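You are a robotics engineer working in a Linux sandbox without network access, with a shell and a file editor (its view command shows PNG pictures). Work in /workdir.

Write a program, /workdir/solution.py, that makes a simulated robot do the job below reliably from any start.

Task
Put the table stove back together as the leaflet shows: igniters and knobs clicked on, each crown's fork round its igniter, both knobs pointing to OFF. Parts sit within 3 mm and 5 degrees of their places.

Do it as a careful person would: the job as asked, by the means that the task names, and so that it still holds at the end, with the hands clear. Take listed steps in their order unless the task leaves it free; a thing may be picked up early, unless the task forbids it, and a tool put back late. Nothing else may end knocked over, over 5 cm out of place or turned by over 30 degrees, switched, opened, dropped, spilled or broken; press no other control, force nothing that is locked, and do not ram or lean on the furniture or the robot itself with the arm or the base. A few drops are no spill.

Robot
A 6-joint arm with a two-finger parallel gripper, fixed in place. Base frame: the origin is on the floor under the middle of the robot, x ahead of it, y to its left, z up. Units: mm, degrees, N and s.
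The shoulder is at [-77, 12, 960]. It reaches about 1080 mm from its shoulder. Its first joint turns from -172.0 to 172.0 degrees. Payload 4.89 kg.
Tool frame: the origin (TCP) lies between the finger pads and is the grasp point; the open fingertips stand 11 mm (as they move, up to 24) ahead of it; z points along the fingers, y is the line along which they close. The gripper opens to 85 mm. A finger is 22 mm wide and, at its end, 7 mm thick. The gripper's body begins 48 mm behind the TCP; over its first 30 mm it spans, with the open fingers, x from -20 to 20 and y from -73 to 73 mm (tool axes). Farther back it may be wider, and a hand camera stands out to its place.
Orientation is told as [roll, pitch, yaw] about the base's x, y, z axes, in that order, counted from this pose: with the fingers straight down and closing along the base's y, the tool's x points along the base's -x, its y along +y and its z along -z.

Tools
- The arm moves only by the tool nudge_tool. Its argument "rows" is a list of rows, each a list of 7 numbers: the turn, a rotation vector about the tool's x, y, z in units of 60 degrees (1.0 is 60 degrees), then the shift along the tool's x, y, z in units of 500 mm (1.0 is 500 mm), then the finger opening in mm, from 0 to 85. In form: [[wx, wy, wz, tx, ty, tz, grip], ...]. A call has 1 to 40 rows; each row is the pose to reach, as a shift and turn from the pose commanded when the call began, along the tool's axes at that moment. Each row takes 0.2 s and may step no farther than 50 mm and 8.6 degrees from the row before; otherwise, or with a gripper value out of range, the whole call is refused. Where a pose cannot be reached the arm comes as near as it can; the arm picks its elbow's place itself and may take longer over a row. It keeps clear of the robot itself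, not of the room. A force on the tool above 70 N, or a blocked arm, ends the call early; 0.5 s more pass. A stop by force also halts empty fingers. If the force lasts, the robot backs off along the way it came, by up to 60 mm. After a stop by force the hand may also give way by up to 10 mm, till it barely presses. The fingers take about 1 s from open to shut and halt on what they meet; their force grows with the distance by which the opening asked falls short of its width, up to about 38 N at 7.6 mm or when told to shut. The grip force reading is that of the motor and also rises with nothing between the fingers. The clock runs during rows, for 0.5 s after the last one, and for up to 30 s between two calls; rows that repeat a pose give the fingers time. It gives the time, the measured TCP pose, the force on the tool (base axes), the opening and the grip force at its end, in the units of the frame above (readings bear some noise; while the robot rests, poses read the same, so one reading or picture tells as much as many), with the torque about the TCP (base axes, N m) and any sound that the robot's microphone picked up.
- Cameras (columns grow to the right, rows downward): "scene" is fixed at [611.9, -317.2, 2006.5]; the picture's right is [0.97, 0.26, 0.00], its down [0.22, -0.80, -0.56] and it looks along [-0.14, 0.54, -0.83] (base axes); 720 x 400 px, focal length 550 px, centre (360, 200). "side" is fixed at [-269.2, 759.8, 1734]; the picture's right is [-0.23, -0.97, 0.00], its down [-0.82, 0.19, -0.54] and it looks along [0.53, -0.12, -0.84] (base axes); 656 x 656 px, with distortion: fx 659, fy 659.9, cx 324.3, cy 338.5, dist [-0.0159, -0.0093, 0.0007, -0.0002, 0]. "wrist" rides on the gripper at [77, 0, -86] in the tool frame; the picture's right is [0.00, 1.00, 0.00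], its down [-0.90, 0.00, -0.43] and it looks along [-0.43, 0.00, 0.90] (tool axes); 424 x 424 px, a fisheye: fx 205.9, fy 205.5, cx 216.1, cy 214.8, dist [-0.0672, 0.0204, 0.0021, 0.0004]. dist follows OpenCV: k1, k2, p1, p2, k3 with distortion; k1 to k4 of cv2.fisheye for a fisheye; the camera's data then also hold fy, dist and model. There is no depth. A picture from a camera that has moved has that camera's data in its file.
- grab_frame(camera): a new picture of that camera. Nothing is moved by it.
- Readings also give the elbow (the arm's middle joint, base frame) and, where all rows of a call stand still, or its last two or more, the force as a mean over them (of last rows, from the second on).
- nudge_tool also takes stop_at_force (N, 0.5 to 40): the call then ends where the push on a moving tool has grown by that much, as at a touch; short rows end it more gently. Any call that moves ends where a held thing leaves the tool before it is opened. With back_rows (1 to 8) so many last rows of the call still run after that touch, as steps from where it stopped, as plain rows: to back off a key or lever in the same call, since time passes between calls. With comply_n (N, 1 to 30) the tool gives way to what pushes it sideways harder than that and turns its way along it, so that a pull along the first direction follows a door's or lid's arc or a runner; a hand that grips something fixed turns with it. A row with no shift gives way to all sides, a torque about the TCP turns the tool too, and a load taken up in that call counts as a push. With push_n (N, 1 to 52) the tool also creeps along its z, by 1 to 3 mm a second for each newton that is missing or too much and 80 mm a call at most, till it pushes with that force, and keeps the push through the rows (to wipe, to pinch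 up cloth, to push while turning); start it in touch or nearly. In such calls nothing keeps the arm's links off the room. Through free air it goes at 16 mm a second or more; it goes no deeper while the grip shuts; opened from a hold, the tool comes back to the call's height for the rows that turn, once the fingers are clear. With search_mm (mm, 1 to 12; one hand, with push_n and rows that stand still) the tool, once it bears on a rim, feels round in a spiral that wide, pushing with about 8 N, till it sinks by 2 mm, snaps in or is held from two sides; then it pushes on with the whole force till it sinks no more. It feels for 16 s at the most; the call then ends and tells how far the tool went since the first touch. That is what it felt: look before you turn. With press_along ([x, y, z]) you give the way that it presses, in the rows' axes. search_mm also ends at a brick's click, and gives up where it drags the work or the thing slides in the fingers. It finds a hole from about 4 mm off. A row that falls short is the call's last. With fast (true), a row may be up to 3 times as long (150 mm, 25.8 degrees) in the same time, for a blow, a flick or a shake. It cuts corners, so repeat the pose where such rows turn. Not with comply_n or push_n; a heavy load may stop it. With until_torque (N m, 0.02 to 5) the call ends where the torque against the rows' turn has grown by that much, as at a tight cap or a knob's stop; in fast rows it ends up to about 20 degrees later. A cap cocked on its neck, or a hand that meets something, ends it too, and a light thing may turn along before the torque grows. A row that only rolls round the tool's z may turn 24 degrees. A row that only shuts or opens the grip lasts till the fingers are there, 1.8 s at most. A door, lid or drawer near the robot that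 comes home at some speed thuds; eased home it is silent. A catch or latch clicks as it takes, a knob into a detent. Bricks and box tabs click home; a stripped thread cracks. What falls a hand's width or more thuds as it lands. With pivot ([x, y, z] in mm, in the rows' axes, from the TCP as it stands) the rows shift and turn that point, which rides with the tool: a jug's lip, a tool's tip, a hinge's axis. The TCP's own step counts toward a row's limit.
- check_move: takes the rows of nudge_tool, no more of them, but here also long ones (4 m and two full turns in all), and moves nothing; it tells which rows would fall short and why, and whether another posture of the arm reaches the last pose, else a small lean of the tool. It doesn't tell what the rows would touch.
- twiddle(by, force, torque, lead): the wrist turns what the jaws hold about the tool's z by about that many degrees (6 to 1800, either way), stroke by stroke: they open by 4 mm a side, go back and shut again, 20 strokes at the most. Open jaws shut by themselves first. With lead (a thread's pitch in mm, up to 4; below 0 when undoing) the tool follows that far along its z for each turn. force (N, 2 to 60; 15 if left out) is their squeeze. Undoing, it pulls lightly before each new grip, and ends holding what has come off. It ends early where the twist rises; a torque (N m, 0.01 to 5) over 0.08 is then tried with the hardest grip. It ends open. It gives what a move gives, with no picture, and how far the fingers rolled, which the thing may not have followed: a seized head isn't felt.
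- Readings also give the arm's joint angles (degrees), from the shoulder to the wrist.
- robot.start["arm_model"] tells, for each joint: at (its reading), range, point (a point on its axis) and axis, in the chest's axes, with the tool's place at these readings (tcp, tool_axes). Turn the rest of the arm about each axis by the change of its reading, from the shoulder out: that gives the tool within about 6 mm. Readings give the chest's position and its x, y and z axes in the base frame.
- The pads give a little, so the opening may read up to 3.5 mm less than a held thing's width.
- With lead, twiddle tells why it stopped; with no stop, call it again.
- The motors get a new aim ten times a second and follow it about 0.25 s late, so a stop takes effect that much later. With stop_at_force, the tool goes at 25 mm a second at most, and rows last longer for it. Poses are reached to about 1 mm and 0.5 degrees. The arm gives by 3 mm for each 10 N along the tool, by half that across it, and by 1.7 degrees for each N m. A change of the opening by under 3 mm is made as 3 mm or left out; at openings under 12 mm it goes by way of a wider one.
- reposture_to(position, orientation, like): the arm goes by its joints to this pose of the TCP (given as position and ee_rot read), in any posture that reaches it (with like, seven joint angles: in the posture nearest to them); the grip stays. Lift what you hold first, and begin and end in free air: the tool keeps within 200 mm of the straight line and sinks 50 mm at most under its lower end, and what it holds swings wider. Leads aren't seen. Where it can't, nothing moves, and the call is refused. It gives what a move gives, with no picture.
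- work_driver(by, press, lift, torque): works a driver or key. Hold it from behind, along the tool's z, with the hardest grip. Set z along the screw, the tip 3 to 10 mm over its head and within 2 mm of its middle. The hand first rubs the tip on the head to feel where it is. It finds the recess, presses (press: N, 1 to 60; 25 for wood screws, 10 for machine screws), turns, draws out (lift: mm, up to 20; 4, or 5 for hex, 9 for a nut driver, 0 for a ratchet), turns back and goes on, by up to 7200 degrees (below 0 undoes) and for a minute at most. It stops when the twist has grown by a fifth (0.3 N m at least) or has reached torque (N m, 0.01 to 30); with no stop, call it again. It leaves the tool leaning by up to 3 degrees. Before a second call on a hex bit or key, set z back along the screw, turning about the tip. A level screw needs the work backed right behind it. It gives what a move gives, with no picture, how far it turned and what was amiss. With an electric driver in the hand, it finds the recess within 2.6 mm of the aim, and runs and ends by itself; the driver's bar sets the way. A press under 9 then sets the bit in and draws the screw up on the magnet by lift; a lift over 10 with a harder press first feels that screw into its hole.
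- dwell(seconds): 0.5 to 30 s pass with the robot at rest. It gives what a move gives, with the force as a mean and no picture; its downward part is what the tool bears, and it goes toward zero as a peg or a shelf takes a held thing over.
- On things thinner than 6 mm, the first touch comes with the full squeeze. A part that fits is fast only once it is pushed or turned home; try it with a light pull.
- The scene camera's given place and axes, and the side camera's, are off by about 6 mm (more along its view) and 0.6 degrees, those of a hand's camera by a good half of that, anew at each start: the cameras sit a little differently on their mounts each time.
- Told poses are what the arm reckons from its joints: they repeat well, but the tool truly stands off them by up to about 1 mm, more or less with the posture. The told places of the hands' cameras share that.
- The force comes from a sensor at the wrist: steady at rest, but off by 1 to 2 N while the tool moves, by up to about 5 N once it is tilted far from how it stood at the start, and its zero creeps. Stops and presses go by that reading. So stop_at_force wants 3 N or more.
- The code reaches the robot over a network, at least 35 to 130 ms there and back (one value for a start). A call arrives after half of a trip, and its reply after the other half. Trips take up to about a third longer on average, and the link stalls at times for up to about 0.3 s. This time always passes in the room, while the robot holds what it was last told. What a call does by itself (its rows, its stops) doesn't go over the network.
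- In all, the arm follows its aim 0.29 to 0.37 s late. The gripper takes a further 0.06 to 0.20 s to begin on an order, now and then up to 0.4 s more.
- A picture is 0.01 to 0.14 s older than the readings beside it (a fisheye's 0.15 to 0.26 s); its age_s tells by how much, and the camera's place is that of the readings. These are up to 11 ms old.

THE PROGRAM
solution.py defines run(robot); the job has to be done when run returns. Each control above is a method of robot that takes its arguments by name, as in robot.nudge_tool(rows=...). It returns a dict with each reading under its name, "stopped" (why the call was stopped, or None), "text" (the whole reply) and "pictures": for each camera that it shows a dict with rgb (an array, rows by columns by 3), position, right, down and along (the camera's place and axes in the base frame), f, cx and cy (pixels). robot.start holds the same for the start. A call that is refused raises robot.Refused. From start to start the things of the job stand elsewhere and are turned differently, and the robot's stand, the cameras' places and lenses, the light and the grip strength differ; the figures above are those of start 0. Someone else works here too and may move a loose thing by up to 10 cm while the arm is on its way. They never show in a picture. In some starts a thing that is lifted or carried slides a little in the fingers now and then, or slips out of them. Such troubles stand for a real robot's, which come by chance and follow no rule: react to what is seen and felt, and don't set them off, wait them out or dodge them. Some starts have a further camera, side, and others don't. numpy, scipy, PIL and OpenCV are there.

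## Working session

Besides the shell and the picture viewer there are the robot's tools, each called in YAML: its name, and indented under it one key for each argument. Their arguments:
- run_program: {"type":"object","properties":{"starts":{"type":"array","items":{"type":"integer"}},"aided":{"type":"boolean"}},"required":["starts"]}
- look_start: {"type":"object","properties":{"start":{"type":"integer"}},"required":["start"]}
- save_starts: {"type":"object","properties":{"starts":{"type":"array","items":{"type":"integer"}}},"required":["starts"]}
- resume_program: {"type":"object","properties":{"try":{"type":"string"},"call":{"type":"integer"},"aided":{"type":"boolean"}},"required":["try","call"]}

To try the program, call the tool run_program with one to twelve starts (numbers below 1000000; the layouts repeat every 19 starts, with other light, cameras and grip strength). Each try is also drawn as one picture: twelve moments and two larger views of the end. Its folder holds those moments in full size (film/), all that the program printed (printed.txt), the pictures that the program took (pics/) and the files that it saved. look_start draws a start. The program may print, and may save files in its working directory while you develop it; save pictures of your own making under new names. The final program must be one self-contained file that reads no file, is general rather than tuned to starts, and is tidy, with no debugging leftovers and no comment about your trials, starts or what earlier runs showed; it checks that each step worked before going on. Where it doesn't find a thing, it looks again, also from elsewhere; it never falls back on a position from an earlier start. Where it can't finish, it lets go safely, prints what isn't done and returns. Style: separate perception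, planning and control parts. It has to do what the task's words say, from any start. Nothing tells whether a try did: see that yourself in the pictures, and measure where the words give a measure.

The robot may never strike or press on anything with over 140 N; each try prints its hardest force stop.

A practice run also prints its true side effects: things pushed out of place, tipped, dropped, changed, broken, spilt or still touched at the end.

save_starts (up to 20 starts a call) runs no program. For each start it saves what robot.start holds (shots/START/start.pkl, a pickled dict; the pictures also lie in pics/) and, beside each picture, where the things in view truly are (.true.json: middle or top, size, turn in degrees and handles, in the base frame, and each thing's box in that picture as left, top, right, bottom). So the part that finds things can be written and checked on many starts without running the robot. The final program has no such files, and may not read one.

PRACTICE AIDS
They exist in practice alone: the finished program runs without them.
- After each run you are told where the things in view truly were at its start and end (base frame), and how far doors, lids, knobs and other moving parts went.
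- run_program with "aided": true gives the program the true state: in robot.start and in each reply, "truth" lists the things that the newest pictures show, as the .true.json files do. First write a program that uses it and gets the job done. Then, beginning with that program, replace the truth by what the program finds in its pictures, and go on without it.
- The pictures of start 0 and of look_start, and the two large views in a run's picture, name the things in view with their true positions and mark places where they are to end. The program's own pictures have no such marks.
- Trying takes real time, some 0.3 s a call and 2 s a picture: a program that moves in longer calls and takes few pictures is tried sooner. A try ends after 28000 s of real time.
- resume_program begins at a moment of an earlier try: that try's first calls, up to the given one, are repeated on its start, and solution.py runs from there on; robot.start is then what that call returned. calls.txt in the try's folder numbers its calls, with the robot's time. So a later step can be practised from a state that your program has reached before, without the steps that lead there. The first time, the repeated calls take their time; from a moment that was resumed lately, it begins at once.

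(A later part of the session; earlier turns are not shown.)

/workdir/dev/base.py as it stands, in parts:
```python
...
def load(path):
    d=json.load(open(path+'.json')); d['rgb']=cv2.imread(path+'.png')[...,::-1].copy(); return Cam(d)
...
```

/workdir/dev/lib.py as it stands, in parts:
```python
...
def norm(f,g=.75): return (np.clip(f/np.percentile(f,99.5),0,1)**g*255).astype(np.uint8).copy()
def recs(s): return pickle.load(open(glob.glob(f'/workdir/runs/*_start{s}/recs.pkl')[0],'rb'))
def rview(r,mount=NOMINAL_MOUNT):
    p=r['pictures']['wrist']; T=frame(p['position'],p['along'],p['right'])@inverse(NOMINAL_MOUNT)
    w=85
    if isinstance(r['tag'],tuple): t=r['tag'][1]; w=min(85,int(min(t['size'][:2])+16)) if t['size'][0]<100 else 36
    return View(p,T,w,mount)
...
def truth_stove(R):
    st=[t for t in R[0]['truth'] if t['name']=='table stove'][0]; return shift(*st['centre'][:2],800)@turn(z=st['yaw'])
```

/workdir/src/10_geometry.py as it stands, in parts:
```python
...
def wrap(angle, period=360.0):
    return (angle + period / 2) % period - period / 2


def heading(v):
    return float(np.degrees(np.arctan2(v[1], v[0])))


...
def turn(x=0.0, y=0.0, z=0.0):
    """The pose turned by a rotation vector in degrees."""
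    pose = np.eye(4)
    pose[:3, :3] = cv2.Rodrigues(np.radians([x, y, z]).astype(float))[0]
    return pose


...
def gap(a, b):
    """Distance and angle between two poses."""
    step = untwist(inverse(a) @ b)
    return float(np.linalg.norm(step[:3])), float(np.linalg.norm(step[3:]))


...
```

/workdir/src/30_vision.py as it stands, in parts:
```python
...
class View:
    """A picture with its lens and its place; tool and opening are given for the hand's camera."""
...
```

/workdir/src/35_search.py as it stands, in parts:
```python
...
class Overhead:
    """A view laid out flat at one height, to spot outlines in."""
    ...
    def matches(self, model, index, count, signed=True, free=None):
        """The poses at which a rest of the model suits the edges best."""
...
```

View /workdir/start0/pics/000_scene.png

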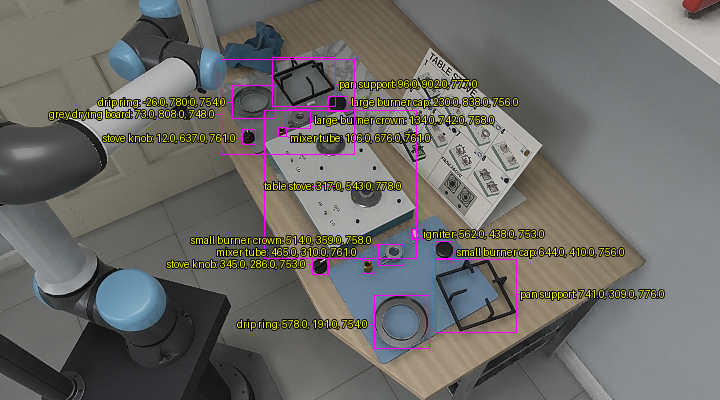

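View /workdir/start0/pics/000_side.png

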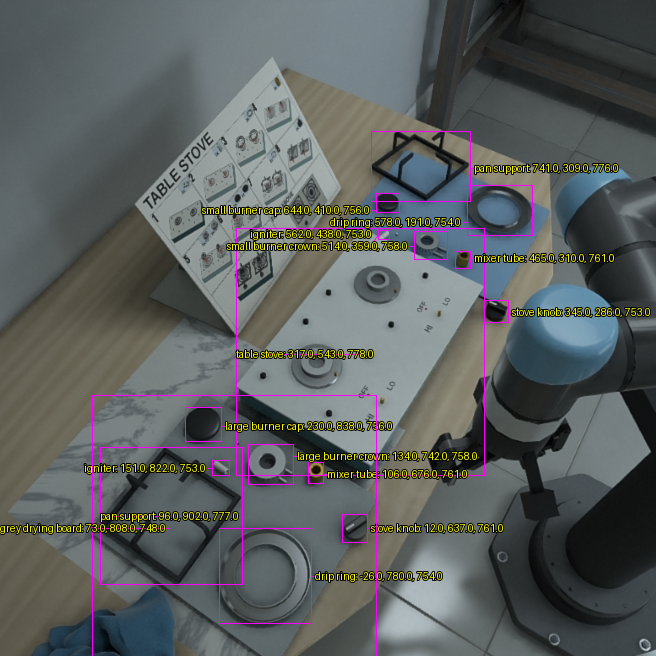

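```bash
cd /workdir; cat dev/t1.py dev/t3.py dev/t4.py dev/t5.py dev/t6.py; cat dev/base2.py; head -40 tmp/truth.txt
```

```text
exec(open('lib.py').read())
out={}
for s in range(19,38):
    R=recs(s); S=truth_stove(R); V=[rview(r) for r in R[1:8]]; t0=time.time()
    f=fit(STOVE,S,V[:1],[20,20,10,1,1,5],(8,5,3,2))
    f=fit(STOVE,f.pose,V,[10,10,10,.3,.3,3],(10,8,6,4,3,2,1.5,1.5),mount_spread=[4,4,6,.6,.6,.6])
    m=inverse(V[0].tool)@V[0].pose; out[s]=(m,f.pose)
    print(s,untwist(inverse(S)@f.pose),untwist(inverse(NOMINAL_MOUNT)@m),f.support,round(V[0].grain,2),round(time.time()-t0,1))
pickle.dump(out,open('cal.pkl','wb'))
ims=[]
for r in [R[7],R[14],R[17],R[20],R[23],R[26]]:
    v=rview(r,m); im=norm(v.image); im[...,0]=np.where(v.clear>0,im[...,0],im[...,0]//2+70); ims.append(im)
save('a.png',grid(ims+[overlay(V[i],STOVE,f.pose,424,424) for i in (0,2,4)],3))
__name__='x'; exec(open('t2.py').read())
ims=[]
for s in range(19,38):
    R=recs(s); m,S=cal[s]; V=[rview(r,m) for r in [R[1]]+R[8:12]]; T=things(R)
    for t in T:
        if t['name']!='igniter': continue
        c=np.array(t['centre']); v=min(V,key=lambda v:np.linalg.norm(v.eye-c)+1000*(not v.shows(c[None])[0]))
        x,y=np.meshgrid(c[0]+np.arange(-50,50,.55),c[1]+np.arange(-50,50,.55)); im=sample(v.image,v.pixels(np.dstack([x,y,c[2]+0*x]))).astype(np.uint8).copy()
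        cv2.putText(im,f"{s} t{t['tilt']} d{np.linalg.norm(v.eye[:2]-c[:2]):.0f}",(3,14),0,.45,(255,0,0),1); ims.append(im)
save('a.png',grid(ims,10))
__name__='x'; exec(open('t2.py').read())
rows=[]
def feats(M,pose,V):
    out=[]
    for v in V:
        c=shade_contrast(M,pose,v)
        if c is None: continue
        a,b=c; out.append([np.median(a.sum(1))/np.median(b.sum(1)),np.percentile(a.sum(1),80)/np.median(b.sum(1)),np.median(yellowness(a)),np.median(yellowness(b))])
    return np.mean(out,0) if out else np.zeros(4)
for s in range(19,38):
    R=recs(s); m,S=cal[s]; V=[rview(r,m) for r in [R[1]]+R[8:12]]; T=things(R); t0=time.time()
    O=[Overhead(v,v.eye,340,744,2.) for v in V]
    for name,M in NAMES.items():
        c=sorted([(sc,i,p) for o in O for i in range(len(M.rests)) for sc,p in o.matches(M,i,10 if M is IGNITER else 2)],key=lambda x:-x[0])
        u=[]
        for x in c:
            mid=M.middle(x[2]); q=apply(inverse(S),mid)
            if (np.abs(q[:2])<STOVE_HALF).all(): continue
            if M is IGNITER and any(t['name']!=name and np.linalg.norm(mid[:2]-t['centre'][:2])<max(t['size'][:2])/2+5 for t in T): continue
            if not any(np.linalg.norm(mid[:2]-M.middle(y[2])[:2])<8 and x[1]==y[1] for y in u): u.append(x)
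        for sc,i,p in u[:40]:
            mid=M.middle(p); W=sorted([v for v in V if v.shows(mid[None])[0]],key=lambda v:np.linalg.norm(v.eye-mid))[:3]
            f=fit(M,p,W,[4,4,4,7,7,7],(4,3,2,1.5)); mid=M.middle(f.pose)
            ok=any(t['name']==name and np.linalg.norm(mid-t['centre'])<12 and int(t['tilt']>45)==i for t in T)
            rows.append((name,i,s,ok,sc,np.nanmean(f.support),f.closure,mid[2],angle_between(f.pose[:3,2],p[:3,2]),len(W),*feats(M,f.pose,W),*mid[:2]))
print(time.time()-t0)
pickle.dump(rows,open('rows.pkl','wb'))
for name,M in NAMES.items():
  for i in range(len(M.rests)):
    for ok in (True,False):
        a=np.array([r[4:14] for r in rows if r[0]==name and r[1]==i and r[3]==ok])
        if len(a): 
            if not ok: a=a[np.argsort(-np.nan_to_num(a[:,1]))[:20]]
            print(name,i,ok,len(a),np.nanmin(a,0)[[0,1,2,3,6,7,8]],np.nanmax(a,0)[[0,1,2,3,4,6,7,8]])
import pickle,numpy as np
np.set_printoptions(precision=2,suppress=True,linewidth=220)
rows=pickle.load(open('rows.pkl','rb'))
for s in range(19,38):
    a=[r for r in rows if r[0]=='igniter' and r[2]==s and r[5]==r[5]]
    sc=lambda r:(r[4]+r[5]+r[6])/3
    a.sort(key=lambda r:-sc(r)); u=[]
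    for r in a:
        if not any(np.hypot(r[14]-q[14],r[15]-q[15])<15 for q in u): u.append(r)
    print(s,' '.join(f"{'T' if r[3] else 'f'}{r[1]}:{sc(r):.2f}" for r in u[:6]),[ (i,round(sc(r),2)) for i,r in enumerate(u) if r[3] and i>5])
for name in sorted({r[0] for r in rows}):
    t={};f=[]
    for r in rows:
        if r[0]!=name or r[5]!=r[5]: continue
        if r[3]: k=(r[2],round(r[14]/40),round(r[15]/40)); t[k]=max(t.get(k,0),sc(r))
        else: f.append(sc(r))
    print(name,np.sort(list(t.values()))[:6],np.sort(f)[::-1][:5])
__name__='x'; exec(open('t2.py').read())
ims=[]
for s in range(19,38):
    R=recs(s); m,S=cal[s]; V=[rview(r,m) for r in [R[1]]+R[8:12]]; T=things(R); c=S[:3,3]
    G=shift(*c)@turn(z=-90 if s==34 else -45)
    x,y=np.meshgrid(np.arange(-620,620,2.5),np.arange(420,-320,-2.5)); P=apply(G,np.dstack([x,y,0*x-60]))
    v=View(R[0]['pictures']['scene']); acc=norm(sample(v.image,v.pixels(P))+1e-3).astype(float); best=np.full(x.shape,520.)
    for v in V:
        px=v.pixels(P); d=np.where(sample(v.clear,px)>.99,np.linalg.norm(P-v.eye,axis=2),1e9); k=d<best
        acc[k]=norm(sample(v.image,px)+1e-3)[k]; best[k]=d[k]
    im=acc.astype(np.uint8).copy(); cv2.putText(im,f"{s}",(3,14),0,.5,(255,0,0),2); ims.append(im)
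save('a.png',grid(ims,4))
import json
np.set_printoptions(precision=1,suppress=True,linewidth=200)
D0=np.diag([-1.,1,-1,1])
def pose_of(r):
    T=shift(*r['position']); T[:3,:3]=Rotation.from_euler('xyz',r['ee_rot'],degrees=True).as_matrix(); return T@D0
def tip(w): return 24.5-57+np.sqrt(57**2-((w-11)/2)**2)
def hand(p,yaw,tilt=0): return shift(*p)@turn(z=yaw)@D0@turn(y=tilt)
def brief(r):
    return ' | '.join(l for l in r['text'].split('\n') if not l.startswith(('chest','elbow','joint','t:','force:' if 'mean force' in r else 'xx'))).replace('position: ','').replace('ee_rot: ','').replace('grip_width','w').replace('finger_force','ff').replace('; the commanded pose now lies on the row\'s line, as far along as the tool got','').replace('the force on the tool changed by as much as was asked','F')
class A2:
    def __init__(s,robot): s.r=robot; s.last=robot.start; s.cmd=pose_of(s.last); s.g=s.last['grip_width'] if s.last['finger_force']<5 else 0; s.g=min(85,s.g); s.n=0
    @property
    def pose(s): return pose_of(s.last)
    def go(s,T=None,g=None,step=45,astep=8,hold=0,tag='',**kw):
        T=s.cmd if T is None else T; s.g=s.g if g is None else g
        d,a=gap(s.cmd,T); n=int(max(1,np.ceil(d/step),np.ceil(a/astep)))
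        u=untwist(inverse(s.cmd)@T); rows=[list(u[3:]*i/n/60)+list(u[:3]*i/n/500)+[s.g] for i in list(range(1,n+1))+[n]*hold]
        s.last=s.r.nudge_tool(rows=[[float(x) for x in r] for r in rows],**kw); s.n+=1
        if s.last['stopped'] or 'out of reach' in s.last['text'] or 'push_n' in kw or 'comply_n' in kw: s.cmd=s.pose
        else: s.cmd=T
        if tag: print(s.n,tag,kw,'->',brief(s.last))
    def up(s,dz,**kw): s.go(shift(z=dz)@s.cmd,**kw)
    def pic(s,c='wrist'): s.n+=1; s.last_pic=s.r.grab_frame(camera=c); return s.last_pic
    def truth(s,name):
        r=s.pic()
        print('   TRUTH',s.n,[(t['centre'],t['yaw'],t['tilt'],t['foot_top_z']) for t in r['truth'] if name in t['name']])
--- 0
   drip ring [-26.0, 780.0, 754.0] [132.0, 132.0, 12.0] -45.0 0 [748.0, 760.0] {}
   drip ring [578.0, 191.0, 754.0] [132.0, 132.0, 12.0] -128.0 0 [748.0, 760.0] {}
   grey drying board [73.0, 808.0, 748.0] [280.0, 340.0, 16.0] -45.0 0 [740.0, 756.0] {}
   igniter [151.0, 822.0, 753.0] [11.0, 11.0, 29.0] 41.0 90 [748.0, 759.0] {}
   igniter [562.0, 438.0, 753.0] [11.0, 11.0, 29.0] -52.0 90 [748.0, 759.0] {}
   large burner cap [230.0, 838.0, 756.0] [58.0, 58.0, 16.0] -45.0 0 [748.0, 763.0] {}
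   large burner crown [134.0, 742.0, 758.0] [58.0, 70.0, 21.0] -45.0 0 [748.0, 769.0] {}
   mixer tube [106.0, 676.0, 761.0] [24.0, 24.0, 26.0] 9.0 0 [748.0, 774.0] {}
   mixer tube [465.0, 310.0, 761.0] [24.0, 24.0, 26.0] -45.0 0 [748.0, 774.0] {}
   pan support [96.0, 902.0, 777.0] [150.0, 150.0, 58.0] -45.0 0 [748.0, 806.0] {}
   pan support [741.0, 309.0, 776.0] [150.0, 150.0, 58.0] -56.0 4 [740.0, 812.0] {}
   small burner cap [644.0, 410.0, 756.0] [46.0, 46.0, 16.0] 135.0 0 [748.0, 763.0] {}
   small burner crown [514.0, 359.0, 758.0] [46.0, 64.0, 21.0] -45.0 0 [748.0, 769.0] {}
   stove knob [12.0, 637.0, 761.0] [38.0, 38.0, 27.0] 21.0 0 [748.0, 775.0] {}
   stove knob [345.0, 286.0, 753.0] [38.0, 38.0, 27.0] -41.0 0 [740.0, 767.0] {}
   table stove [317.0, 543.0, 778.0] [404.0, 254.0, 77.0] -45.0 0 [740.0, 817.0] {}
--- 1
   drip ring [-26.0, 780.0, 754.0] [132.0, 132.0, 12.0] -45.0 0 [748.0, 760.0] {}
   drip ring [554.0, 167.0, 754.0] [132.0, 132.0, 12.0] 132.0 0 [748.0, 760.0] {}
   igniter [204.0, 773.0, 753.0] [11.0, 11.0, 29.0] -1.0 90 [748.0, 759.0] {}
   igniter [561.0, 413.0, 762.0] [11.0, 11.0, 29.0] -45.0 0 [748.0, 777.0] {}
   large burner cap [248.0, 835.0, 756.0] [58.0, 58.0, 16.0] -78.0 0 [748.0, 763.0] {}
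   large burner crown [134.0, 742.0, 758.0] [58.0, 70.0, 21.0] -45.0 0 [748.0, 769.0] {}
   mixer tube [83.0, 692.0, 761.0] [24.0, 24.0, 26.0] -45.0 0 [748.0, 774.0] {}
   mixer tube [465.0, 310.0, 761.0] [24.0, 24.0, 26.0] -45.0 0 [748.0, 774.0] {}
   pan support [96.0, 902.0, 777.0] [150.0, 150.0, 58.0] -45.0 0 [748.0, 806.0] {}
   pan support [742.0, 394.0, 776.0] [150.0, 150.0, 58.0] -43.0 5 [740.0, 812.0] {}
   small burner cap [585.0, 518.0, 749.0] [46.0, 46.0, 16.0] 97.0 5 [738.0, 759.0] {}
   small burner crown [514.0, 359.0, 758.0] [46.0, 64.0, 21.0] -45.0 0 [748.0, 769.0] {}
   stove knob [25.0, 602.0, 759.0] [38.0, 38.0, 27.0] 149.0 20 [738.0, 780.0] {}
   stove knob [449.0, 247.0, 761.0] [38.0, 38.0, 27.0] -69.0 0 [748.0, 775.0] {}
   table stove [317.0, 543.0, 778.0] [404.0, 254.0, 77.0] -45.0 0 [740.0, 817.0] {}
--- 2
   blue drying board [688.0, 193.0, 748.0] [280.0, 340.0, 16.0] -45.0 0 [740.0, 756.0] {}
   drip ring [80.0, 674.0, 754.0] [132.0, 132.0, 12.0] -45.0 0 [748.0, 760.0] {}
   drip ring [629.0, 80.0, 754.0] [132.0, 132.0, 12.0] -146.0 0 [748.0, 760.0] {}
   igniter [214.0, 552.0, 753.0] [11.0, 11.0, 29.0] -14.0 90 [748.0, 759.0] {}
   igniter [679.0, 412.0, 745.0] [11.0, 11.0, 29.0] 93.0 90 [740.0, 751.0] {}
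   large burner cap [336.0, 732.0, 756.0] [58.0, 58.0, 16.0] -45.0 0 [748.0, 763.0] {}
```

```bash
cd /workdir; cat dev/e5.py dev/e6.py dev/e7.py; cat runs/008_start0/printed.txt | cut -c1-330 | head -70
```

```text
def run(robot):
    a=A2(robot); S=shift(316.7,543,800.7)@turn(z=-45); W=lambda *p:apply(S,p)
    d=np.array([np.cos(np.radians(-58)),np.sin(np.radians(-58)),0]); c=np.array([561.8,439.7,753.5])
    a.go(hand([400,450,930],0),g=25)
    a.go(hand(c+[0,0,100],-58),g=25); a.go(hand(c+[0,0,35],-58),hold=1); a.truth('igniter')
    a.go(hand([c[0],c[1],748+1.5+24.5],-58),step=3,stop_at_force=5,tag='down'); a.go(g=0,tag='close'); a.truth('igniter')
    a.up(90,tag='lift'); a.truth('igniter')
    # lay on the stove with the electrode toward stove +x
    a.go(hand(W(0,-85,40),-45)); a.go(hand(W(0,-85,20),-45),step=2,stop_at_force=3,tag='lay'); a.go(g=22,tag='open'); a.truth('igniter')
    a.up(25,hold=1); a.truth('igniter')
    # tilted pick: camera (tool +x) up, body toward +x => tool z toward -x
    ang=50
    z=S[:3,:3]@[-np.sin(np.radians(ang)),0,-np.cos(np.radians(ang))]
    T=frame([0,0,0],z,UP)
    corner=W(-12.5+19,0-85,1.0)
    T=shift(*(corner-apply(T,[-11,0,24.5])))@T
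    print(T)
    a.go(shift(z=25)@T,hold=1,tag='pre'); a.truth('igniter')
    a.go(shift(z=-3)@T,step=3,stop_at_force=3,tag='touch'); a.up(1,tag='up'); a.go(g=0,tag='close'); a.truth('igniter')
    part=frame(W(-12.5,-85,5.5),S[:3,0],UP); held=inverse(a.pose)@part
    a.up(40,tag='lift'); a.truth('igniter')
    goal=frame(W(0,-85,0),UP,-S[:3,0]); T=goal@inverse(held); print(T)
    a.go(shift(z=25)@T,hold=1,tag='turned'); a.truth('igniter'); a.pic('side')
    a.go(shift(z=-4)@T,step=2,stop_at_force=3,tag='stand'); a.truth('igniter'); a.go(g=22,tag='open'); a.truth('igniter')
    a.up(40); a.truth('igniter')
    T=hand(W(0,-85,14+24.5),45)
    a.go(shift(z=25)@T,hold=1); a.truth('igniter'); a.go(T,step=3,stop_at_force=4,tag='down'); a.go(g=0,tag='close'); a.truth('igniter')
    a.up(30); T=hand(W(100,-1,4+14+24.5),45); a.go(shift(z=16)@T,hold=1,tag='hover'); a.truth('igniter')
    a.go(shift(z=-2)@T,step=2,stop_at_force=4,tag='insert'); a.truth('igniter')
    for i in range(6): a.up(-2,hold=2,tag='press')
    a.truth('igniter'); a.up(9,hold=2,tag='relax');a.go(g=22,tag='open'); a.up(30,hold=1); a.truth('igniter')

def run(robot):
    a=A2(robot); S=shift(316.7,543,800.7)@turn(z=-45); W=lambda *p:apply(S,p)
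    P=lambda x,y,z:np.array([x,y,z],float)
    def travel(T,g=None):
        h=max(T[2,3],900); a.go(shift(z=max(0,h-a.cmd[2,3]))@a.cmd); a.go(shift(z=h-T[2,3])@T,g=g); a.go(T,hold=1)
    def press(n,dz=-1.5):
        for i in range(n): a.up(dz,hold=2,tag='press')
    # ring, band grasp
    c=P(578.64,190.64,748); d=P(np.cos(np.radians(135)),np.sin(np.radians(135)),0)
    T=hand(c+54*d+[0,0,3+tip(22)],45)
    travel(shift(z=25)@T,g=40); a.truth('ring'); a.go(T,step=3,stop_at_force=4,tag='down'); a.go(g=0,tag='close'); a.truth('ring')
    a.up(30,hold=2,tag='lift'); a.truth('ring')
    T=hand(W(100-54,35,3+tip(22)),45); travel(shift(z=40)@T); a.truth('ring'); a.pic('side')
    a.go(shift(z=-2)@T,step=2,stop_at_force=3,tag='place'); a.truth('ring'); a.go(g=30,tag='open'); a.up(40); a.truth('ring')
    # ring, inside grasp
    c=P(-26,780,748); T=hand(c+[0,0,3+tip(70)],45)
    travel(shift(z=25)@T,g=60); a.truth('ring'); a.go(T,step=3,stop_at_force=4,tag='down'); a.go(g=85,hold=2,tag='spread'); a.truth('ring')
    a.up(30,hold=2,tag='lift'); a.truth('ring')
    T=hand(W(-100,35,3+tip(70)),45); travel(shift(z=40)@T); a.truth('ring')
    a.go(shift(z=-2)@T,step=2,stop_at_force=3,tag='place'); a.truth('ring'); a.go(g=64,tag='open'); a.up(40); a.truth('ring')
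    # tube
    c=P(465.95,309.67,748); T=hand(c+[0,0,14+tip(24)],45)
    travel(shift(z=25)@T,g=40); a.truth('tube'); a.go(T,step=3,stop_at_force=4,tag='down'); a.go(g=0,tag='close'); a.truth('tube')
    a.up(30,hold=2,tag='lift'); a.truth('tube')
    T=hand(W(100,35,5+14+tip(24)),45); travel(shift(z=22)@T); a.truth('tube')
    a.go(shift(z=-6)@T,step=2,stop_at_force=3,tag='place'); a.truth('tube'); press(3); a.go(a.pose); a.go(g=34,tag='open'); a.up(40); a.truth('tube')
    # crown
    c=P(520.8,364.55,748); T=hand(c+[0,0,6+tip(46)],44.7)
    travel(shift(z=25)@T,g=62); a.truth('small burner crown'); a.go(T,step=3,stop_at_force=4,tag='down'); a.go(g=0,tag='close'); a.truth('small burner crown')
    a.up(30,hold=2,tag='lift'); a.truth('small burner crown')
    T=hand(W(100,35,16+6+tip(46)),45); travel(shift(z=26)@T); a.truth('small burner crown')
    a.go(shift(z=-6)@T,step=2,stop_at_force=3,tag='place'); a.truth('small burner crown'); press(3); a.go(a.pose); a.go(g=56,tag='open'); a.up(40); a.truth('small burner crown')
    # cap
    c=P(644.34,409.39,748); T=hand(c+[0,0,7+tip(46)],45)
    travel(shift(z=25)@T,g=62); a.truth('small burner cap'); a.go(T,step=3,stop_at_force=4,tag='down'); a.go(g=0,tag='close'); a.truth('small burner cap')
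    a.up(30,hold=2,tag='lift'); a.truth('small burner cap')
    T=hand(W(100,35,29+7+tip(46)),45); travel(shift(z=20)@T); a.truth('small burner cap')
    a.go(shift(z=-6)@T,step=2,stop_at_force=3,tag='place'); a.truth('small burner cap'); press(3); a.go(a.pose); a.go(g=56,tag='open'); a.up(40); a.truth('small burner cap')
    # support by a prong
    F=shift(96,902,748)@turn(z=-45); T=hand(apply(F,[0,-48,46+tip(6)]),45)
    travel(shift(z=25)@T,g=24); a.truth('support'); a.go(T,step=3,stop_at_force=4,tag='down'); a.go(g=0,tag='close'); a.truth('support')
    a.up(30,hold=3,tag='lift'); a.truth('support'); a.up(100)
    T=hand(W(100,35-48,46+tip(6)),45); travel(shift(z=60)@T); a.truth('support'); a.go(shift(z=14)@T,hold=1); a.truth('support')
    a.go(shift(z=-4)@T,step=2,stop_at_force=3,tag='place'); a.truth('support'); press(2); a.go(a.pose); a.go(g=20,tag='open'); a.up(40); a.truth('support')
    # knob
    c=P(345.55,285.33,740); T=hand(c+[0,0,14+tip(11)],47.35)
    travel(shift(z=25)@T,g=26); a.truth('knob'); a.go(T,step=3,stop_at_force=4,tag='down'); a.go(g=0,tag='close'); a.truth('knob')
    a.up(30,hold=2,tag='lift'); a.truth('knob')
    T=hand(W(100,-88,14+tip(11)),45); travel(shift(z=22)@T); a.truth('knob')
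    a.go(shift(z=-2)@T,step=2,stop_at_force=3,tag='place'); a.truth('knob'); press(8,-2); a.truth('knob'); a.go(a.pose,hold=2,tag='relax'); a.go(g=22,tag='open'); a.up(40); a.truth('knob')

def run(robot):
    a=A2(robot); S=shift(316.7,543,800.3)@turn(z=-45); W=lambda *p:apply(S,p)
    P=lambda x,y,z:np.array([x,y,z],float)
    log=open('log.txt','w')
    def say(*x): print(*x,file=log,flush=True)
    def travel(T,g=None):
        h=max(T[2,3],900); a.go(shift(z=max(0,h-a.cmd[2,3]))@a.cmd); a.go(shift(z=h-T[2,3])@T,g=g); a.go(T,hold=1)
    def pick(T,g): travel(shift(z=25)@T,g=g); a.go(T,step=3,stop_at_force=4); a.go(g=0); a.up(30)
    def trial(name,T,above,offs,g,push=10,srch=4):
        travel(shift(z=above)@T)
        for off in offs:
            Q=shift(*(S[:3,:3]@[off[0],off[1],0]))@T@turn(z=off[2] if len(off)>2 else 0)
            a.go(shift(z=above)@Q,hold=2); e=apply(inverse(S),a.pose[:3,3])-apply(inverse(S),T[:3,3])
            a.go(shift(z=-3)@Q,step=2,stop_at_force=4); e1=apply(inverse(S),a.pose[:3,3])-apply(inverse(S),T[:3,3])
            say(name,off,'hover',e,'touch',e1)
            if e1[2]>2.5:
                t0=a.last['t']; a.go(hold=1,push_n=push,search_mm=srch); e2=apply(inverse(S),a.pose[:3,3])-apply(inverse(S),T[:3,3])
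                say('    search ->',e2,round(a.last['t']-t0,1),brief(a.last).split('|',2)[2])
            if off is not offs[-1]: a.go(a.pose); a.go(shift(z=T[2,3]+above-a.pose[2,3])@a.pose,step=5)
        a.go(a.pose); a.go(g=g); a.up(40)
    c=P(578.64,190.64,748); d=P(np.cos(np.radians(135)),np.sin(np.radians(135)),0)
    pick(hand(c+54*d+[0,0,3+tip(22)],45),40)
    trial('ring',hand(W(100-54,35,3+tip(22)),45),14,[(0,0),(1.5,0),(-1.5,0),(0,2),(0,-2),(3,0),(0,0)],30)
    pick(hand(P(465.95,309.67,748)+[0,0,14+tip(24)],45),40)
    trial('tube',hand(W(100,35,5+14+tip(24)),45),16,[(0,0),(1,0),(-1,0),(0,1),(0,-1),(2,0),(0,-2),(3,2),(0,0)],34)
    pick(hand(P(520.8,364.55,748)+[0,0,6+tip(46)],44.7),62)
    trial('crown',hand(W(100,35,17+6+tip(46)),45),20,[(0,0),(1,0),(-1,0),(0,1),(0,-1),(2,0),(0,-2),(3,2),(0,0)],56)
    pick(hand(P(644.34,409.39,748)+[0,0,7+tip(46)],45),62)
    trial('cap',hand(W(100,35,32+7+tip(46)),45),12,[(0,0),(1,0),(-1,0),(0,1),(0,-1),(2,0),(0,-2),(3,2),(0,0)],56)
    F=shift(96.7,901.4,748)@turn(z=-45); pick(hand(apply(F,[0,-48,46+tip(6)]),45),24); a.up(110)
    T=hand(W(100,35-48,46+tip(6)),45); travel(shift(z=60)@T); a.go(shift(z=14)@T)
    old=travel; travel=lambda T:None
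    trial('support',T,12,[(0,0),(1.5,0),(-1.5,0),(0,2),(0,-2),(0,0,2),(3,0),(0,0)],20); travel=old
    pick(hand(P(345.55,285.33,740)+[0,0,14+tip(11)],47.35),26)
    trial('knob',hand(W(100,-88,14+tip(11)),45),16,[(0,0),(1,0),(-1,0),(0,1),(0,-1),(0,0,8),(0,0,30),(2,0),(0,-2),(3,2),(0,0)],22)
    r=a.pic(); say([(t['name'],t['centre'],t['yaw'],t['tilt']) for t in r['truth'] if abs(t['centre'][2])>790])
   TRUTH 4 [([151.0, 822.0, 753.0], 41.0, 90, [748.0, 759.0]), ([562.0, 438.0, 753.0], -52.0, 90, [748.0, 759.0])]
5 down {'stop_at_force': 5} -> [562.2, 440.0, 774.3] | [-0.2, 0.0, -58.0] | force: [-0.3, -0.2, 0.3] | moment: [0.05, -0.05, 0.03] | w: 25.2 | ff: 0.1
6 close {} -> [562.2, 440.0, 774.3] | [-0.2, 0.0, -58.0] | mean force: [-0.19, -0.16, 0.01] | moment: [0.05, -0.03, 0.03] | w: 10.8 | ff: 38.3
   TRUTH 7 [([151.0, 822.0, 753.0], 41.0, 90, [748.0, 759.0]), ([562.0, 439.0, 753.0], -50.0, 90, [748.0, 759.0])]
8 lift {} -> [562.0, 439.7, 864.5] | [0.1, 0.0, -58.0] | force: [-0.4, 0.2, -0.7] | moment: [-0.02, -0.08, 0.01] | w: 10.8 | ff: 37.7
   TRUTH 9 [([151.0, 822.0, 753.0], 41.0, 90, [748.0, 759.0]), ([562.0, 439.0, 844.0], -114.0, 90, [838.0, 849.0])]
11 lay {'stop_at_force': 3} -> [257.0, 483.1, 826.0] | [0.1, -0.3, -45.3] | force: [-0.2, 0.4, 0.1] | moment: [-0.05, -0.04, 0.02] | w: 10.8 | ff: 38.0 | stopped in row 10: F
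12 open {} -> [257.0, 483.1, 826.0] | [0.1, -0.3, -45.3] | mean force: [-0.11, 0.16, -0.01] | moment: [-0.02, -0.02, 0.02] | w: 22.1 | ff: 0.1
   TRUTH 13 [([151.0, 822.0, 753.0], 41.0, 90, [748.0, 759.0]), ([258.0, 483.0, 805.0], 44.0, 90, [799.0, 812.0])]
   TRUTH 15 [([151.0, 822.0, 753.0], 41.0, 90, [748.0, 759.0]), ([258.0, 483.0, 805.0], 44.0, 90, [799.0, 812.0])]
[[ -0.5   0.7  -0.5 269.5]
 [  0.5   0.7   0.5 470. ]
 [  0.8   0.   -0.6 825.9]
 [  0.    0.    0.    1. ]]
16 pre {} -> [269.9, 470.1, 851.0] | [0.1, 50.1, -44.7] | force: [-1.3, 2.0, 0.1] | moment: [-0.15, -0.21, 0.05] | w: 22.1 | ff: 0.0
   TRUTH 17 [([151.0, 822.0, 753.0], 41.0, 90, [748.0, 759.0]), ([258.0, 483.0, 805.0], 44.0, 90, [799.0, 812.0])]
18 touch {'stop_at_force': 3} -> [269.5, 470.2, 824.3] | [0.1, 50.1, -44.6] | force: [-1.0, 2.0, 1.2] | moment: [-0.17, -0.21, 0.11] | w: 22.1 | ff: 0.0 | stopped in row 10: F
19 up {} -> [269.6, 470.5, 825.4] | [0.1, 50.1, -44.7] | force: [-0.9, 1.8, 0.7] | moment: [-0.2, -0.21, 0.09] | w: 22.1 | ff: 0.2
20 close {} -> [269.6, 470.5, 825.5] | [0.1, 50.1, -44.7] | mean force: [-0.93, 1.86, 0.87] | moment: [-0.19, -0.22, 0.08] | w: 10.8 | ff: 37.6
   TRUTH 21 [([151.0, 822.0, 753.0], 41.0, 90, [748.0, 759.0]), ([257.0, 482.0, 805.0], 43.0, 90, [798.0, 813.0])]
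22 lift {} -> [269.2, 470.1, 865.6] | [0.0, 50.1, -44.7] | force: [-1.3, 1.5, 0.1] | moment: [-0.11, -0.22, 0.04] | w: 10.8 | ff: 37.3
   TRUTH 23 [([151.0, 822.0, 753.0], 41.0, 90, [748.0, 759.0]), ([257.0, 482.0, 846.0], 43.0, 90, [838.0, 853.0])]
[[ -0.5   0.7   0.5 243.3]
 [  0.5   0.7  -0.5 496.8]
 [ -0.6  -0.   -0.8 831.2]
 [  0.    0.    0.    1. ]]
24 turned {} -> [243.2, 496.8, 856.1] | [-0.4, -39.7, -44.9] | force: [0.8, 0.4, -1.6] | moment: [-0.18, 0.01, -0.02] | w: 10.8 | ff: 37.6
   TRUTH 25 [([151.0, 822.0, 753.0], 41.0, 90, [748.0, 759.0]), ([257.0, 483.0, 838.0], 110.0, 2, [823.0, 853.0])]
27 stand {'stop_at_force': 3} -> [243.7, 497.1, 832.9] | [-0.4, -39.6, -44.9] | force: [0.6, 0.1, -1.0] | moment: [-0.08, 0.03, 0.01] | w: 10.8 | ff: 37.5 | stopped in row 15: F
   TRUTH 28 [([151.0, 822.0, 753.0], 41.0, 90, [748.0, 759.0]), ([257.0, 483.0, 815.0], 110.0, 2, [800.0, 829.0])]
29 open {} -> [243.7, 497.1, 832.9] | [-0.4, -39.6, -44.9] | mean force: [0.32, -0.12, -1.16] | moment: [-0.04, 0.0, 0.06] | w: 21.6 | ff: 0.0
   TRUTH 30 [([151.0, 822.0, 753.0], 41.0, 90, [748.0, 759.0]), ([258.0, 483.0, 814.0], 110.0, 0, [800.0, 829.0])]
   TRUTH 32 [([151.0, 822.0, 753.0], 41.0, 90, [748.0, 759.0]), ([258.0, 483.0, 814.0], 110.0, 0, [800.0, 829.0])]
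   TRUTH 34 [([151.0, 822.0, 753.0], 41.0, 90, [748.0, 759.0]), ([258.0, 483.0, 814.0], 110.0, 0, [800.0, 829.0])]
35 down {'stop_at_force': 4} -> [256.2, 482.5, 838.6] | [0.2, 0.0, 45.2] | force: [-0.5, 0.1, 0.4] | moment: [0.01, -0.08, 0.03] | w: 21.6 | ff: 0.0
36 close {} -> [256.3, 482.5, 838.9] | [-0.2, 0.2, 45.2] | mean force: [-0.4, -0.08, 0.57] | moment: [-0.04, -0.1, 0.02] | w: 10.8 | ff: 37.8
   TRUTH 37 [([151.0, 822.0, 753.0], 41.0, 90, [748.0, 759.0]), ([257.0, 483.0, 815.0], 110.0, 1, [800.0, 829.0])]
39 hover {} -> [386.4, 470.9, 858.9] | [-0.2, 0.0, 45.2] | force: [-0.5, -0.6, 0.2] | moment: [0.08, -0.06, 0.02] | w: 10.8 | ff: 37.8
   TRUTH 40 [([151.0, 822.0, 753.0], 41.0, 90, [748.0, 759.0]), ([387.0, 472.0, 834.0], 110.0, 1, [820.0, 849.0])]
41 insert {'stop_at_force': 4} -> [386.0, 471.1, 851.4] | [-0.2, 0.0, 45.2] | force: [-0.7, -0.1, -0.1] | moment: [0.01, -0.08, 0.02] | w: 10.8 | ff: 38.2 | stopped in row 6: F
   TRUTH 42 [([151.0, 822.0, 753.0], 41.0, 90, [748.0, 759.0]), ([387.0, 472.0, 827.0], 110.0, 1, [812.0, 842.0])]
43 press {} -> [385.9, 471.3, 851.4] | [-0.4, 0.1, 45.2] | mean force: [-1.11, -3.25, 4.85] | moment: [-0.08, -0.03, 0.02] | w: 10.8 | ff: 37.9
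44 press {} -> [385.9, 471.2, 851.4] | [-0.2, 0.0, 45.2] | mean force: [-2.15, -1.93, 9.48] | moment: [-0.11, 0.03, 0.01] | w: 10.8 | ff: 38.0
45 press {} -> [385.9, 471.3, 851.3] | [-0.2, 0.0, 45.2] | mean force: [-2.89, -2.08, 13.85] | moment: [-0.08, 0.04, 0.02] | w: 10.8 | ff: 37.2
46 press {} -> [386.3, 471.4, 843.7] | [-0.2, -0.1, 45.2] | mean force: [-0.79, -0.2, 5.08] | moment: [0.08, -0.08, 0.02] | w: 10.8 | ff: 37.9 | heard: snap
47 press {} -> [386.3, 471.3, 843.7] | [-0.2, -0.1, 45.2] | mean force: [-1.27, -1.04, 5.23] | moment: [-0.02, -0.07, 0.03] | w: 10.8 | ff: 37.4
48 press {} -> [386.3, 471.3, 843.7] | [-0.2, -0.1, 45.2] | mean force: [-2.06, -1.73, 9.93] | moment: [0.01, -0.06, 0.03] | w: 10.8 | ff: 38.3
   TRUTH 49 [([151.0, 822.0, 753.0], 41.0, 90, [748.0, 759.0]), ([387.0, 472.0, 819.0], 110.0, 2, [805.0, 834.0])]
50 relax {} -> [386.3, 471.3, 843.7] | [-0.2, 0.0, 45.2] | mean force: [1.32, 1.32, -11.42] | moment: [0.11, -0.09, 0.02] | w: 10.8 | ff: 36.9
51 open {} -> [386.3, 471.8, 844.9] | [-0.2, 0.0, 45.2] | mean force: [-0.27, -0.04, 0.34] | moment: [0.0, -0.07, 0.01] | w: 21.6 | ff: 0.1 | heard: pop
   TRUTH 53 [([151.0, 822.0, 753.0], 41.0, 90, [748.0, 759.0]), ([387.0, 472.0, 821.0], 104.0, 0, [806.0, 835.0])]
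```

```bash
cd /workdir; python3 - <<'E'
import pickle,json
s=pickle.load(open('shots/0/start.pkl','rb'))
print({k:v for k,v in s.items() if k not in('pictures','text','arm_model')})
print(s['arm_model'])
for k,p in s['pictures'].items(): print(k,{a:b for a,b in p.items() if a!='rgb'})
print([ (i,'side' in pickle.load(open(f'shots/{i}/start.pkl','rb'))['pictures']) for i in range(19)])
E
grep -E "igniter|stove \[|---" tmp/truth.txt | cut -c1-100 | tr '\n' ';' | sed 's/\[11.0, 11.0, 29.0\]//g; s/\.0//g; s/   //g; s/{}//g; s/\[404, 254, 77\]//g; s/---/\n/g'
```

```text
{'stopped': None, 't': 0.0, 'position': [-30.7, 504.7, 1025.5], 'ee_rot': [0.1, 0.0, 0.1], 'force': [0.0, 0.0, 0.0], 'moment': [0.0, 0.0, 0.0], 'grip_width': 85.2, 'finger_force': 0.0, 'joint angles': [85.0, 2.7, 0.0, 104.7, 107.6, 90.0, 84.9], 'elbow': [54.9, 21.0, 1385.0], 'chest position': [-0.1, 0.1, 959.9], 'chest axes': [[1.0, 0.0002, 0.0], [-0.0002, 1.0, 0.0], [0.0, 0.0, 1.0]]}
{'at': [85.03, 2.75, 0.0, 104.67, 107.55, 90.03, 84.93], 'range': [[-170.0, 170.0], [-95.0, 112.0], [0.0, 0.0], [2.0, 164.0], [-66.0, 273.0], [-170.0, 170.0], [-175.0, 175.0]], 'point': [[60.0, 0.0, 0.0], [-77.5, 12.0, 0.0], [-77.5, 12.0, 0.0], [54.8, 20.9, 424.5], [87.2, 393.5, 307.2], [-39.3, 404.5, 307.2], [-30.6, 504.4, 207.4]], 'axis': [[0.0, 0.0, 1.0], [-0.9962, 0.0866, 0.0], [0.0, 0.0, 0.0], [-0.9962, 0.0866, 0.0], [0.9962, -0.0866, 0.0], [-0.0866, -0.9962, -0.0023], [0.0008, 0.0023, -1.0]], 'slides': [False, False, False, False, False, False, False], 'tcp': [-30.5, 504.7, 65.4], 'tool_axes': [[-1.0, -0.0017, -0.0008], [-0.0017, 1.0, 0.0023], [0.0008, 0.0023, -1.0]]}
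scene {'position': array([ 611.9, -317.2, 2006.5]), 'right': array([0.9657, 0.2597, 0.    ]), 'down': array([ 0.2157, -0.8018, -0.5573]), 'along': array([-0.1447,  0.5382, -0.8303]), 'f': 549.5, 'cx': 360.0, 'cy': 200.0, 'age_s': 0.09}
wrist {'position': array([-107.1,  503.8, 1112.2]), 'right': array([-0.0031,  1.    ,  0.0012]), 'down': array([0.9033, 0.0022, 0.429 ]), 'along': array([ 0.429 ,  0.0024, -0.9033]), 'f': 205.9, 'cx': 216.1, 'cy': 214.8, 'fy': 205.5, 'dist': array([-0.0672,  0.0204,  0.0021,  0.0004]), 'model': 'fisheye', 'age_s': 0.248}
side {'position': array([-269.2,  759.8, 1734. ]), 'right': array([-0.2252, -0.9743,  0.    ]), 'down': array([-0.818 ,  0.1891, -0.5432]), 'along': array([ 0.5293, -0.1224, -0.8396]), 'f': 659.0, 'cx': 324.3, 'cy': 338.5, 'fy': 659.9, 'dist': array([-0.0159, -0.0093,  0.0007, -0.0002,  0.    ]), 'model': 'radial', 'age_s': 0.112}
[(0, True), (1, True), (2, True), (3, True), (4, True), (5, True), (6, True), (7, True), (8, True), (9, True), (10, True), (11, True), (12, True), (13, True), (14, True), (15, True), (16, True), (17, True), (18, True)]

 0;igniter [151, 822, 753]  41 90 [748, 759] ;igniter [562, 438, 753]  -52 90 [748, 759] ;table stove [317, 543, 778]  -45 0 [740, 817] ;
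 1;igniter [204, 773, 753]  -1 90 [748, 759] ;igniter [561, 413, 762]  -45 0 [748, 777] ;table stove [317, 543, 778]  -45 0 [740, 817] ;
 2;igniter [214, 552, 753]  -14 90 [748, 759] ;igniter [679, 412, 745]  93 90 [740, 751] ;table stove [423, 437, 778]  -45 0 [740, 817] ;
 3;igniter [213, 738, 753]  -55 90 [748, 759] ;igniter [742, 411, 753]  97 90 [748, 759] ;table stove [458, 543, 778]  -45 0 [740, 817] ;
 4;igniter [501, 815, 750]  -11 67 [738, 763] ;igniter [840, 480, 753]  -25 90 [747, 760] ;table stove [529, 543, 778]  -45 0 [740, 817] ;
 5;igniter [207, 816, 753]  98 90 [748, 759] ;igniter [682, 500, 753]  67 90 [747, 760] ;table stove [458, 614, 778]  -45 0 [740, 817] ;
 6;igniter [278, 786, 753]  93 90 [747, 760] ;igniter [761, 389, 753]  143 90 [748, 759] ;table stove [423, 508, 778]  -45 0 [740, 817] ;
 7;igniter [260, 660, 753]  45 90 [748, 759] ;igniter [685, 383, 753]  5 90 [747, 760] ;table stove [387, 472, 778]  -45 0 [740, 817] ;
 8;igniter [345, 767, 753]  93 90 [748, 759] ;igniter [712, 376, 753]  131 90 [748, 759] ;table stove [494, 508, 778]  -45 0 [740, 817] ;
 9;igniter [275, 783, 753]  -86 90 [747, 760] ;igniter [587, 422, 753]  -26 90 [748, 759] ;table stove [387, 543, 778]  -45 0 [740, 817] ;
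 10;igniter [315, 605, 745]  -113 90 [738, 753] ;igniter [738, 378, 762]  -45 0 [748, 777] ;table stove [485, 523, 778]  50 0 [740, 817] ;
 11;igniter [399, 788, 762]  -45 0 [748, 777] ;igniter [782, 492, 751]  173 63 [738, 765] ;table stove [529, 543, 778]  -45 0 [740, 817] ;
 12;igniter [419, 853, 745]  125 90 [739, 752] ;igniter [654, 458, 753]  -26 90 [748, 759] ;table stove [423, 578, 778]  -45 0 [740, 817] ;
 13;igniter [210, 638, 753]  63 90 [748, 759] ;igniter [686, 452, 753]  119 90 [748, 759] ;table stove [423, 508, 778]  -45 0 [740, 817] ;
 14;igniter [281, 609, 753]  -54 90 [748, 759] ;igniter [746, 323, 753]  55 90 [748, 759] ;table stove [458, 472, 778]  -45 0 [740, 817] ;
 15;igniter [639, -105, 762]  -90 0 [748, 777] ;igniter [648, 411, 753]  27 90 [747, 760] ;table stove [558, 160, 778]  -90 0 [740, 817] ;
 16;igniter [225, 888, 753]  -32 90 [748, 759] ;igniter [711, 470, 753]  19 90 [747, 760] ;table stove [387, 614, 778]  -45 0 [740, 817] ;
 17;igniter [309, 741, 753]  61 90 [748, 759] ;igniter [686, 299, 753]  -173 90 [748, 759] ;table stove [423, 508, 778]  -45 0 [740, 817] ;
 18;igniter [343, 847, 753]  73 90 [748, 759] ;igniter [787, 420, 753]  0 90 [746, 761] ;table stove [494, 578, 778]  -45 0 [740, 817] ;
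```

```bash
cd /workdir/dev; cat > t7.py <<'E'
exec(open('lib.py').read())
for s in range(38):
    if s<19:
        st=pickle.load(open(f'../shots/{s}/start.pkl','rb')); S=truth_stove(recs(s+19))
    else:
        R=recs(s); st=R[0]; S=truth_stove(R)
    out=[];t0=time.time()
    for name,p in st['pictures'].items():
        if name=='wrist': continue
        v=View(p); o=Overhead(v,[400,300],700,800,4.); m=o.matches(STOVE,0,3)
        out.append(name+' '+' '.join(f"{sc:.2f}:{np.linalg.norm(p[:2,3]-S[:2,3]):.0f}/{wrap(heading(p[:3,0])-heading(S[:3,0])):.0f}" for sc,p in m[:2]))
    if s>=19:
        v=rview(R[1]); o=Overhead(v,v.eye,400,800,3.); m=o.matches(STOVE,0,2)
        for sc,p in m[:1]:
            for k in (0,180):
                f=fit(STOVE,p@turn(z=k),[v],[20,20,10,1,1,5],(8,5,3,2)); out.append(f"W{sc:.2f} {f.support[0]:.2f} {gap(f.pose,S)[0]:.0f}/{gap(f.pose,S)[1]:.0f}")
    print(s,' | '.join(out),round(time.time()-t0,1))
E
python3 t7.py
```

```text
0 scene 0.56:9/0 0.24:207/0 | side 0.56:10/0 0.24:189/0 2.4
1 scene 0.52:12/0 0.22:189/0 | side 0.50:3/0 0.25:205/0 2.5
2 scene 0.51:22/0 0.22:213/0 | side 0.36:7/0 2.5
3 scene 0.44:20/0 0.22:119/0 | side 0.49:6/0 0.31:196/0 2.5
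4 scene 0.54:19/0 0.25:207/0 | side 0.52:13/0 0.24:188/0 2.5
5 scene 0.46:18/0 0.26:182/0 | side 0.47:3/0 0.26:199/0 2.5
6 scene 0.51:6/0 0.25:194/0 | side 0.51:15/0 0.27:209/0 2.4
7 scene 0.52:10/0 0.25:147/-90 | side 0.55:5/0 0.28:195/0 2.4
8 scene 0.49:13/0 0.27:198/0 | side 0.34:11/0 0.21:157/90 2.6
9 scene 0.43:8/0 0.21:201/0 | side 0.52:6/0 0.27:197/0 2.5
10 scene 0.46:7/1 0.24:195/1 | side 0.46:3/1 0.24:199/1 2.4
11 scene 0.44:12/0 0.24:197/0 | side 0.47:14/0 0.28:190/0 2.0
12 scene 0.47:7/0 0.21:363/84 | side 0.49:4/0 0.25:203/0 2.0
13 scene 0.50:35/0 0.24:171/0 | side 0.55:15/0 0.25:189/0 1.8
14 scene 0.47:20/0 0.22:220/0 | side 0.51:6/0 0.26:202/0 1.9
15 scene 0.52:20/0 0.23:206/0 | side 0.40:6/0 0.22:201/0 2.3
16 scene 0.46:7/0 0.25:191/0 | side 0.53:4/0 0.27:197/0 2.4
17 scene 0.43:16/0 0.23:137/90 | side 0.51:6/0 0.23:193/0 2.4
18 scene 0.54:5/0 0.25:200/0 | side 0.53:18/0 0.25:217/0 2.5
19 scene 0.48:12/0 0.24:204/0 | side 0.48:2/0 0.30:199/0 | W0.58 0.74 4/1 | W0.58 0.19 3/179 3.5
20 scene 0.49:9/0 0.22:206/0 | side 0.53:3/0 0.27:199/0 | W0.62 0.71 3/0 | W0.62 0.20 3/180 3.3
21 scene 0.50:10/0 0.24:206/0 | side 0.52:6/0 0.24:196/0 | W0.60 0.77 3/0 | W0.60 0.19 4/180 3.2
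22 scene 0.54:15/0 0.21:214/0 | side 0.54:9/0 0.24:149/90 | W0.64 0.75 5/0 | W0.64 0.20 5/180 3.3
23 scene 0.48:30/0 0.26:176/0 | side 0.53:3/0 0.24:202/0 | W0.62 0.72 2/0 | W0.62 0.21 2/180 3.3
24 scene 0.48:16/0 0.27:184/0 | side 0.54:10/0 0.25:204/0 | W0.60 0.69 6/1 | W0.60 0.19 5/180 4.1
25 scene 0.47:14/0 0.23:213/0 | side 0.54:9/0 0.28:193/0 | W0.62 0.71 5/1 | W0.62 0.19 6/180 3.7
26 scene 0.51:18/0 0.22:225/-180 | side 0.51:3/0 0.23:198/0 | W0.55 0.74 6/1 | W0.55 0.19 5/180 3.7
27 scene 0.49:7/0 0.30:200/0 | side  | W0.50 0.72 8/0 | W0.50 0.19 8/180 4.2
28 scene 0.47:19/0 0.22:218/0 | side 0.56:6/0 0.26:197/0 | W0.55 0.72 7/0 | W0.55 0.20 7/180 4.1
29 scene 0.42:12/1 0.24:212/1 | side 0.44:4/1 0.22:200/-2 | W0.43 0.74 5/1 | W0.43 0.19 5/179 4.1
30 scene 0.50:11/0 0.22:208/0 | side 0.56:5/0 0.28:206/0 | W0.59 0.69 6/1 | W0.59 0.17 7/180 3.7
31 scene 0.44:20/0 0.22:206/0 | side 0.54:10/0 0.23:191/0 | W0.51 0.71 9/0 | W0.51 0.19 8/180 3.8
32 scene 0.50:7/0 0.23:196/0 | side 0.54:10/0 0.25:192/0 | W0.55 0.70 8/0 | W0.55 0.19 7/180 4.1
33 scene 0.46:5/0 0.27:195/0 | side 0.51:14/0 0.28:197/0 | W0.46 0.70 8/1 | W0.46 0.19 9/180 3.8
34 scene 0.52:13/0 0.21:218/-180 | side 0.51:7/0 0.27:197/0 | W0.59 0.78 5/0 | W0.59 0.23 6/180 3.4
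35 scene 0.48:3/0 0.25:197/0 | side 0.49:5/0 0.26:195/0 | W0.60 0.71 4/0 | W0.60 0.20 5/180 3.8
36 scene 0.51:14/0 0.23:144/90 | side 0.30:7/0 0.20:494/81 | W0.64 0.69 4/0 | W0.64 0.18 5/180 4.2
37 scene 0.51:25/0 0.24:228/0 | side 0.43:7/0 0.23:193/0 | W0.59 0.76 7/0 | W0.59 0.20 7/180 4.1
```

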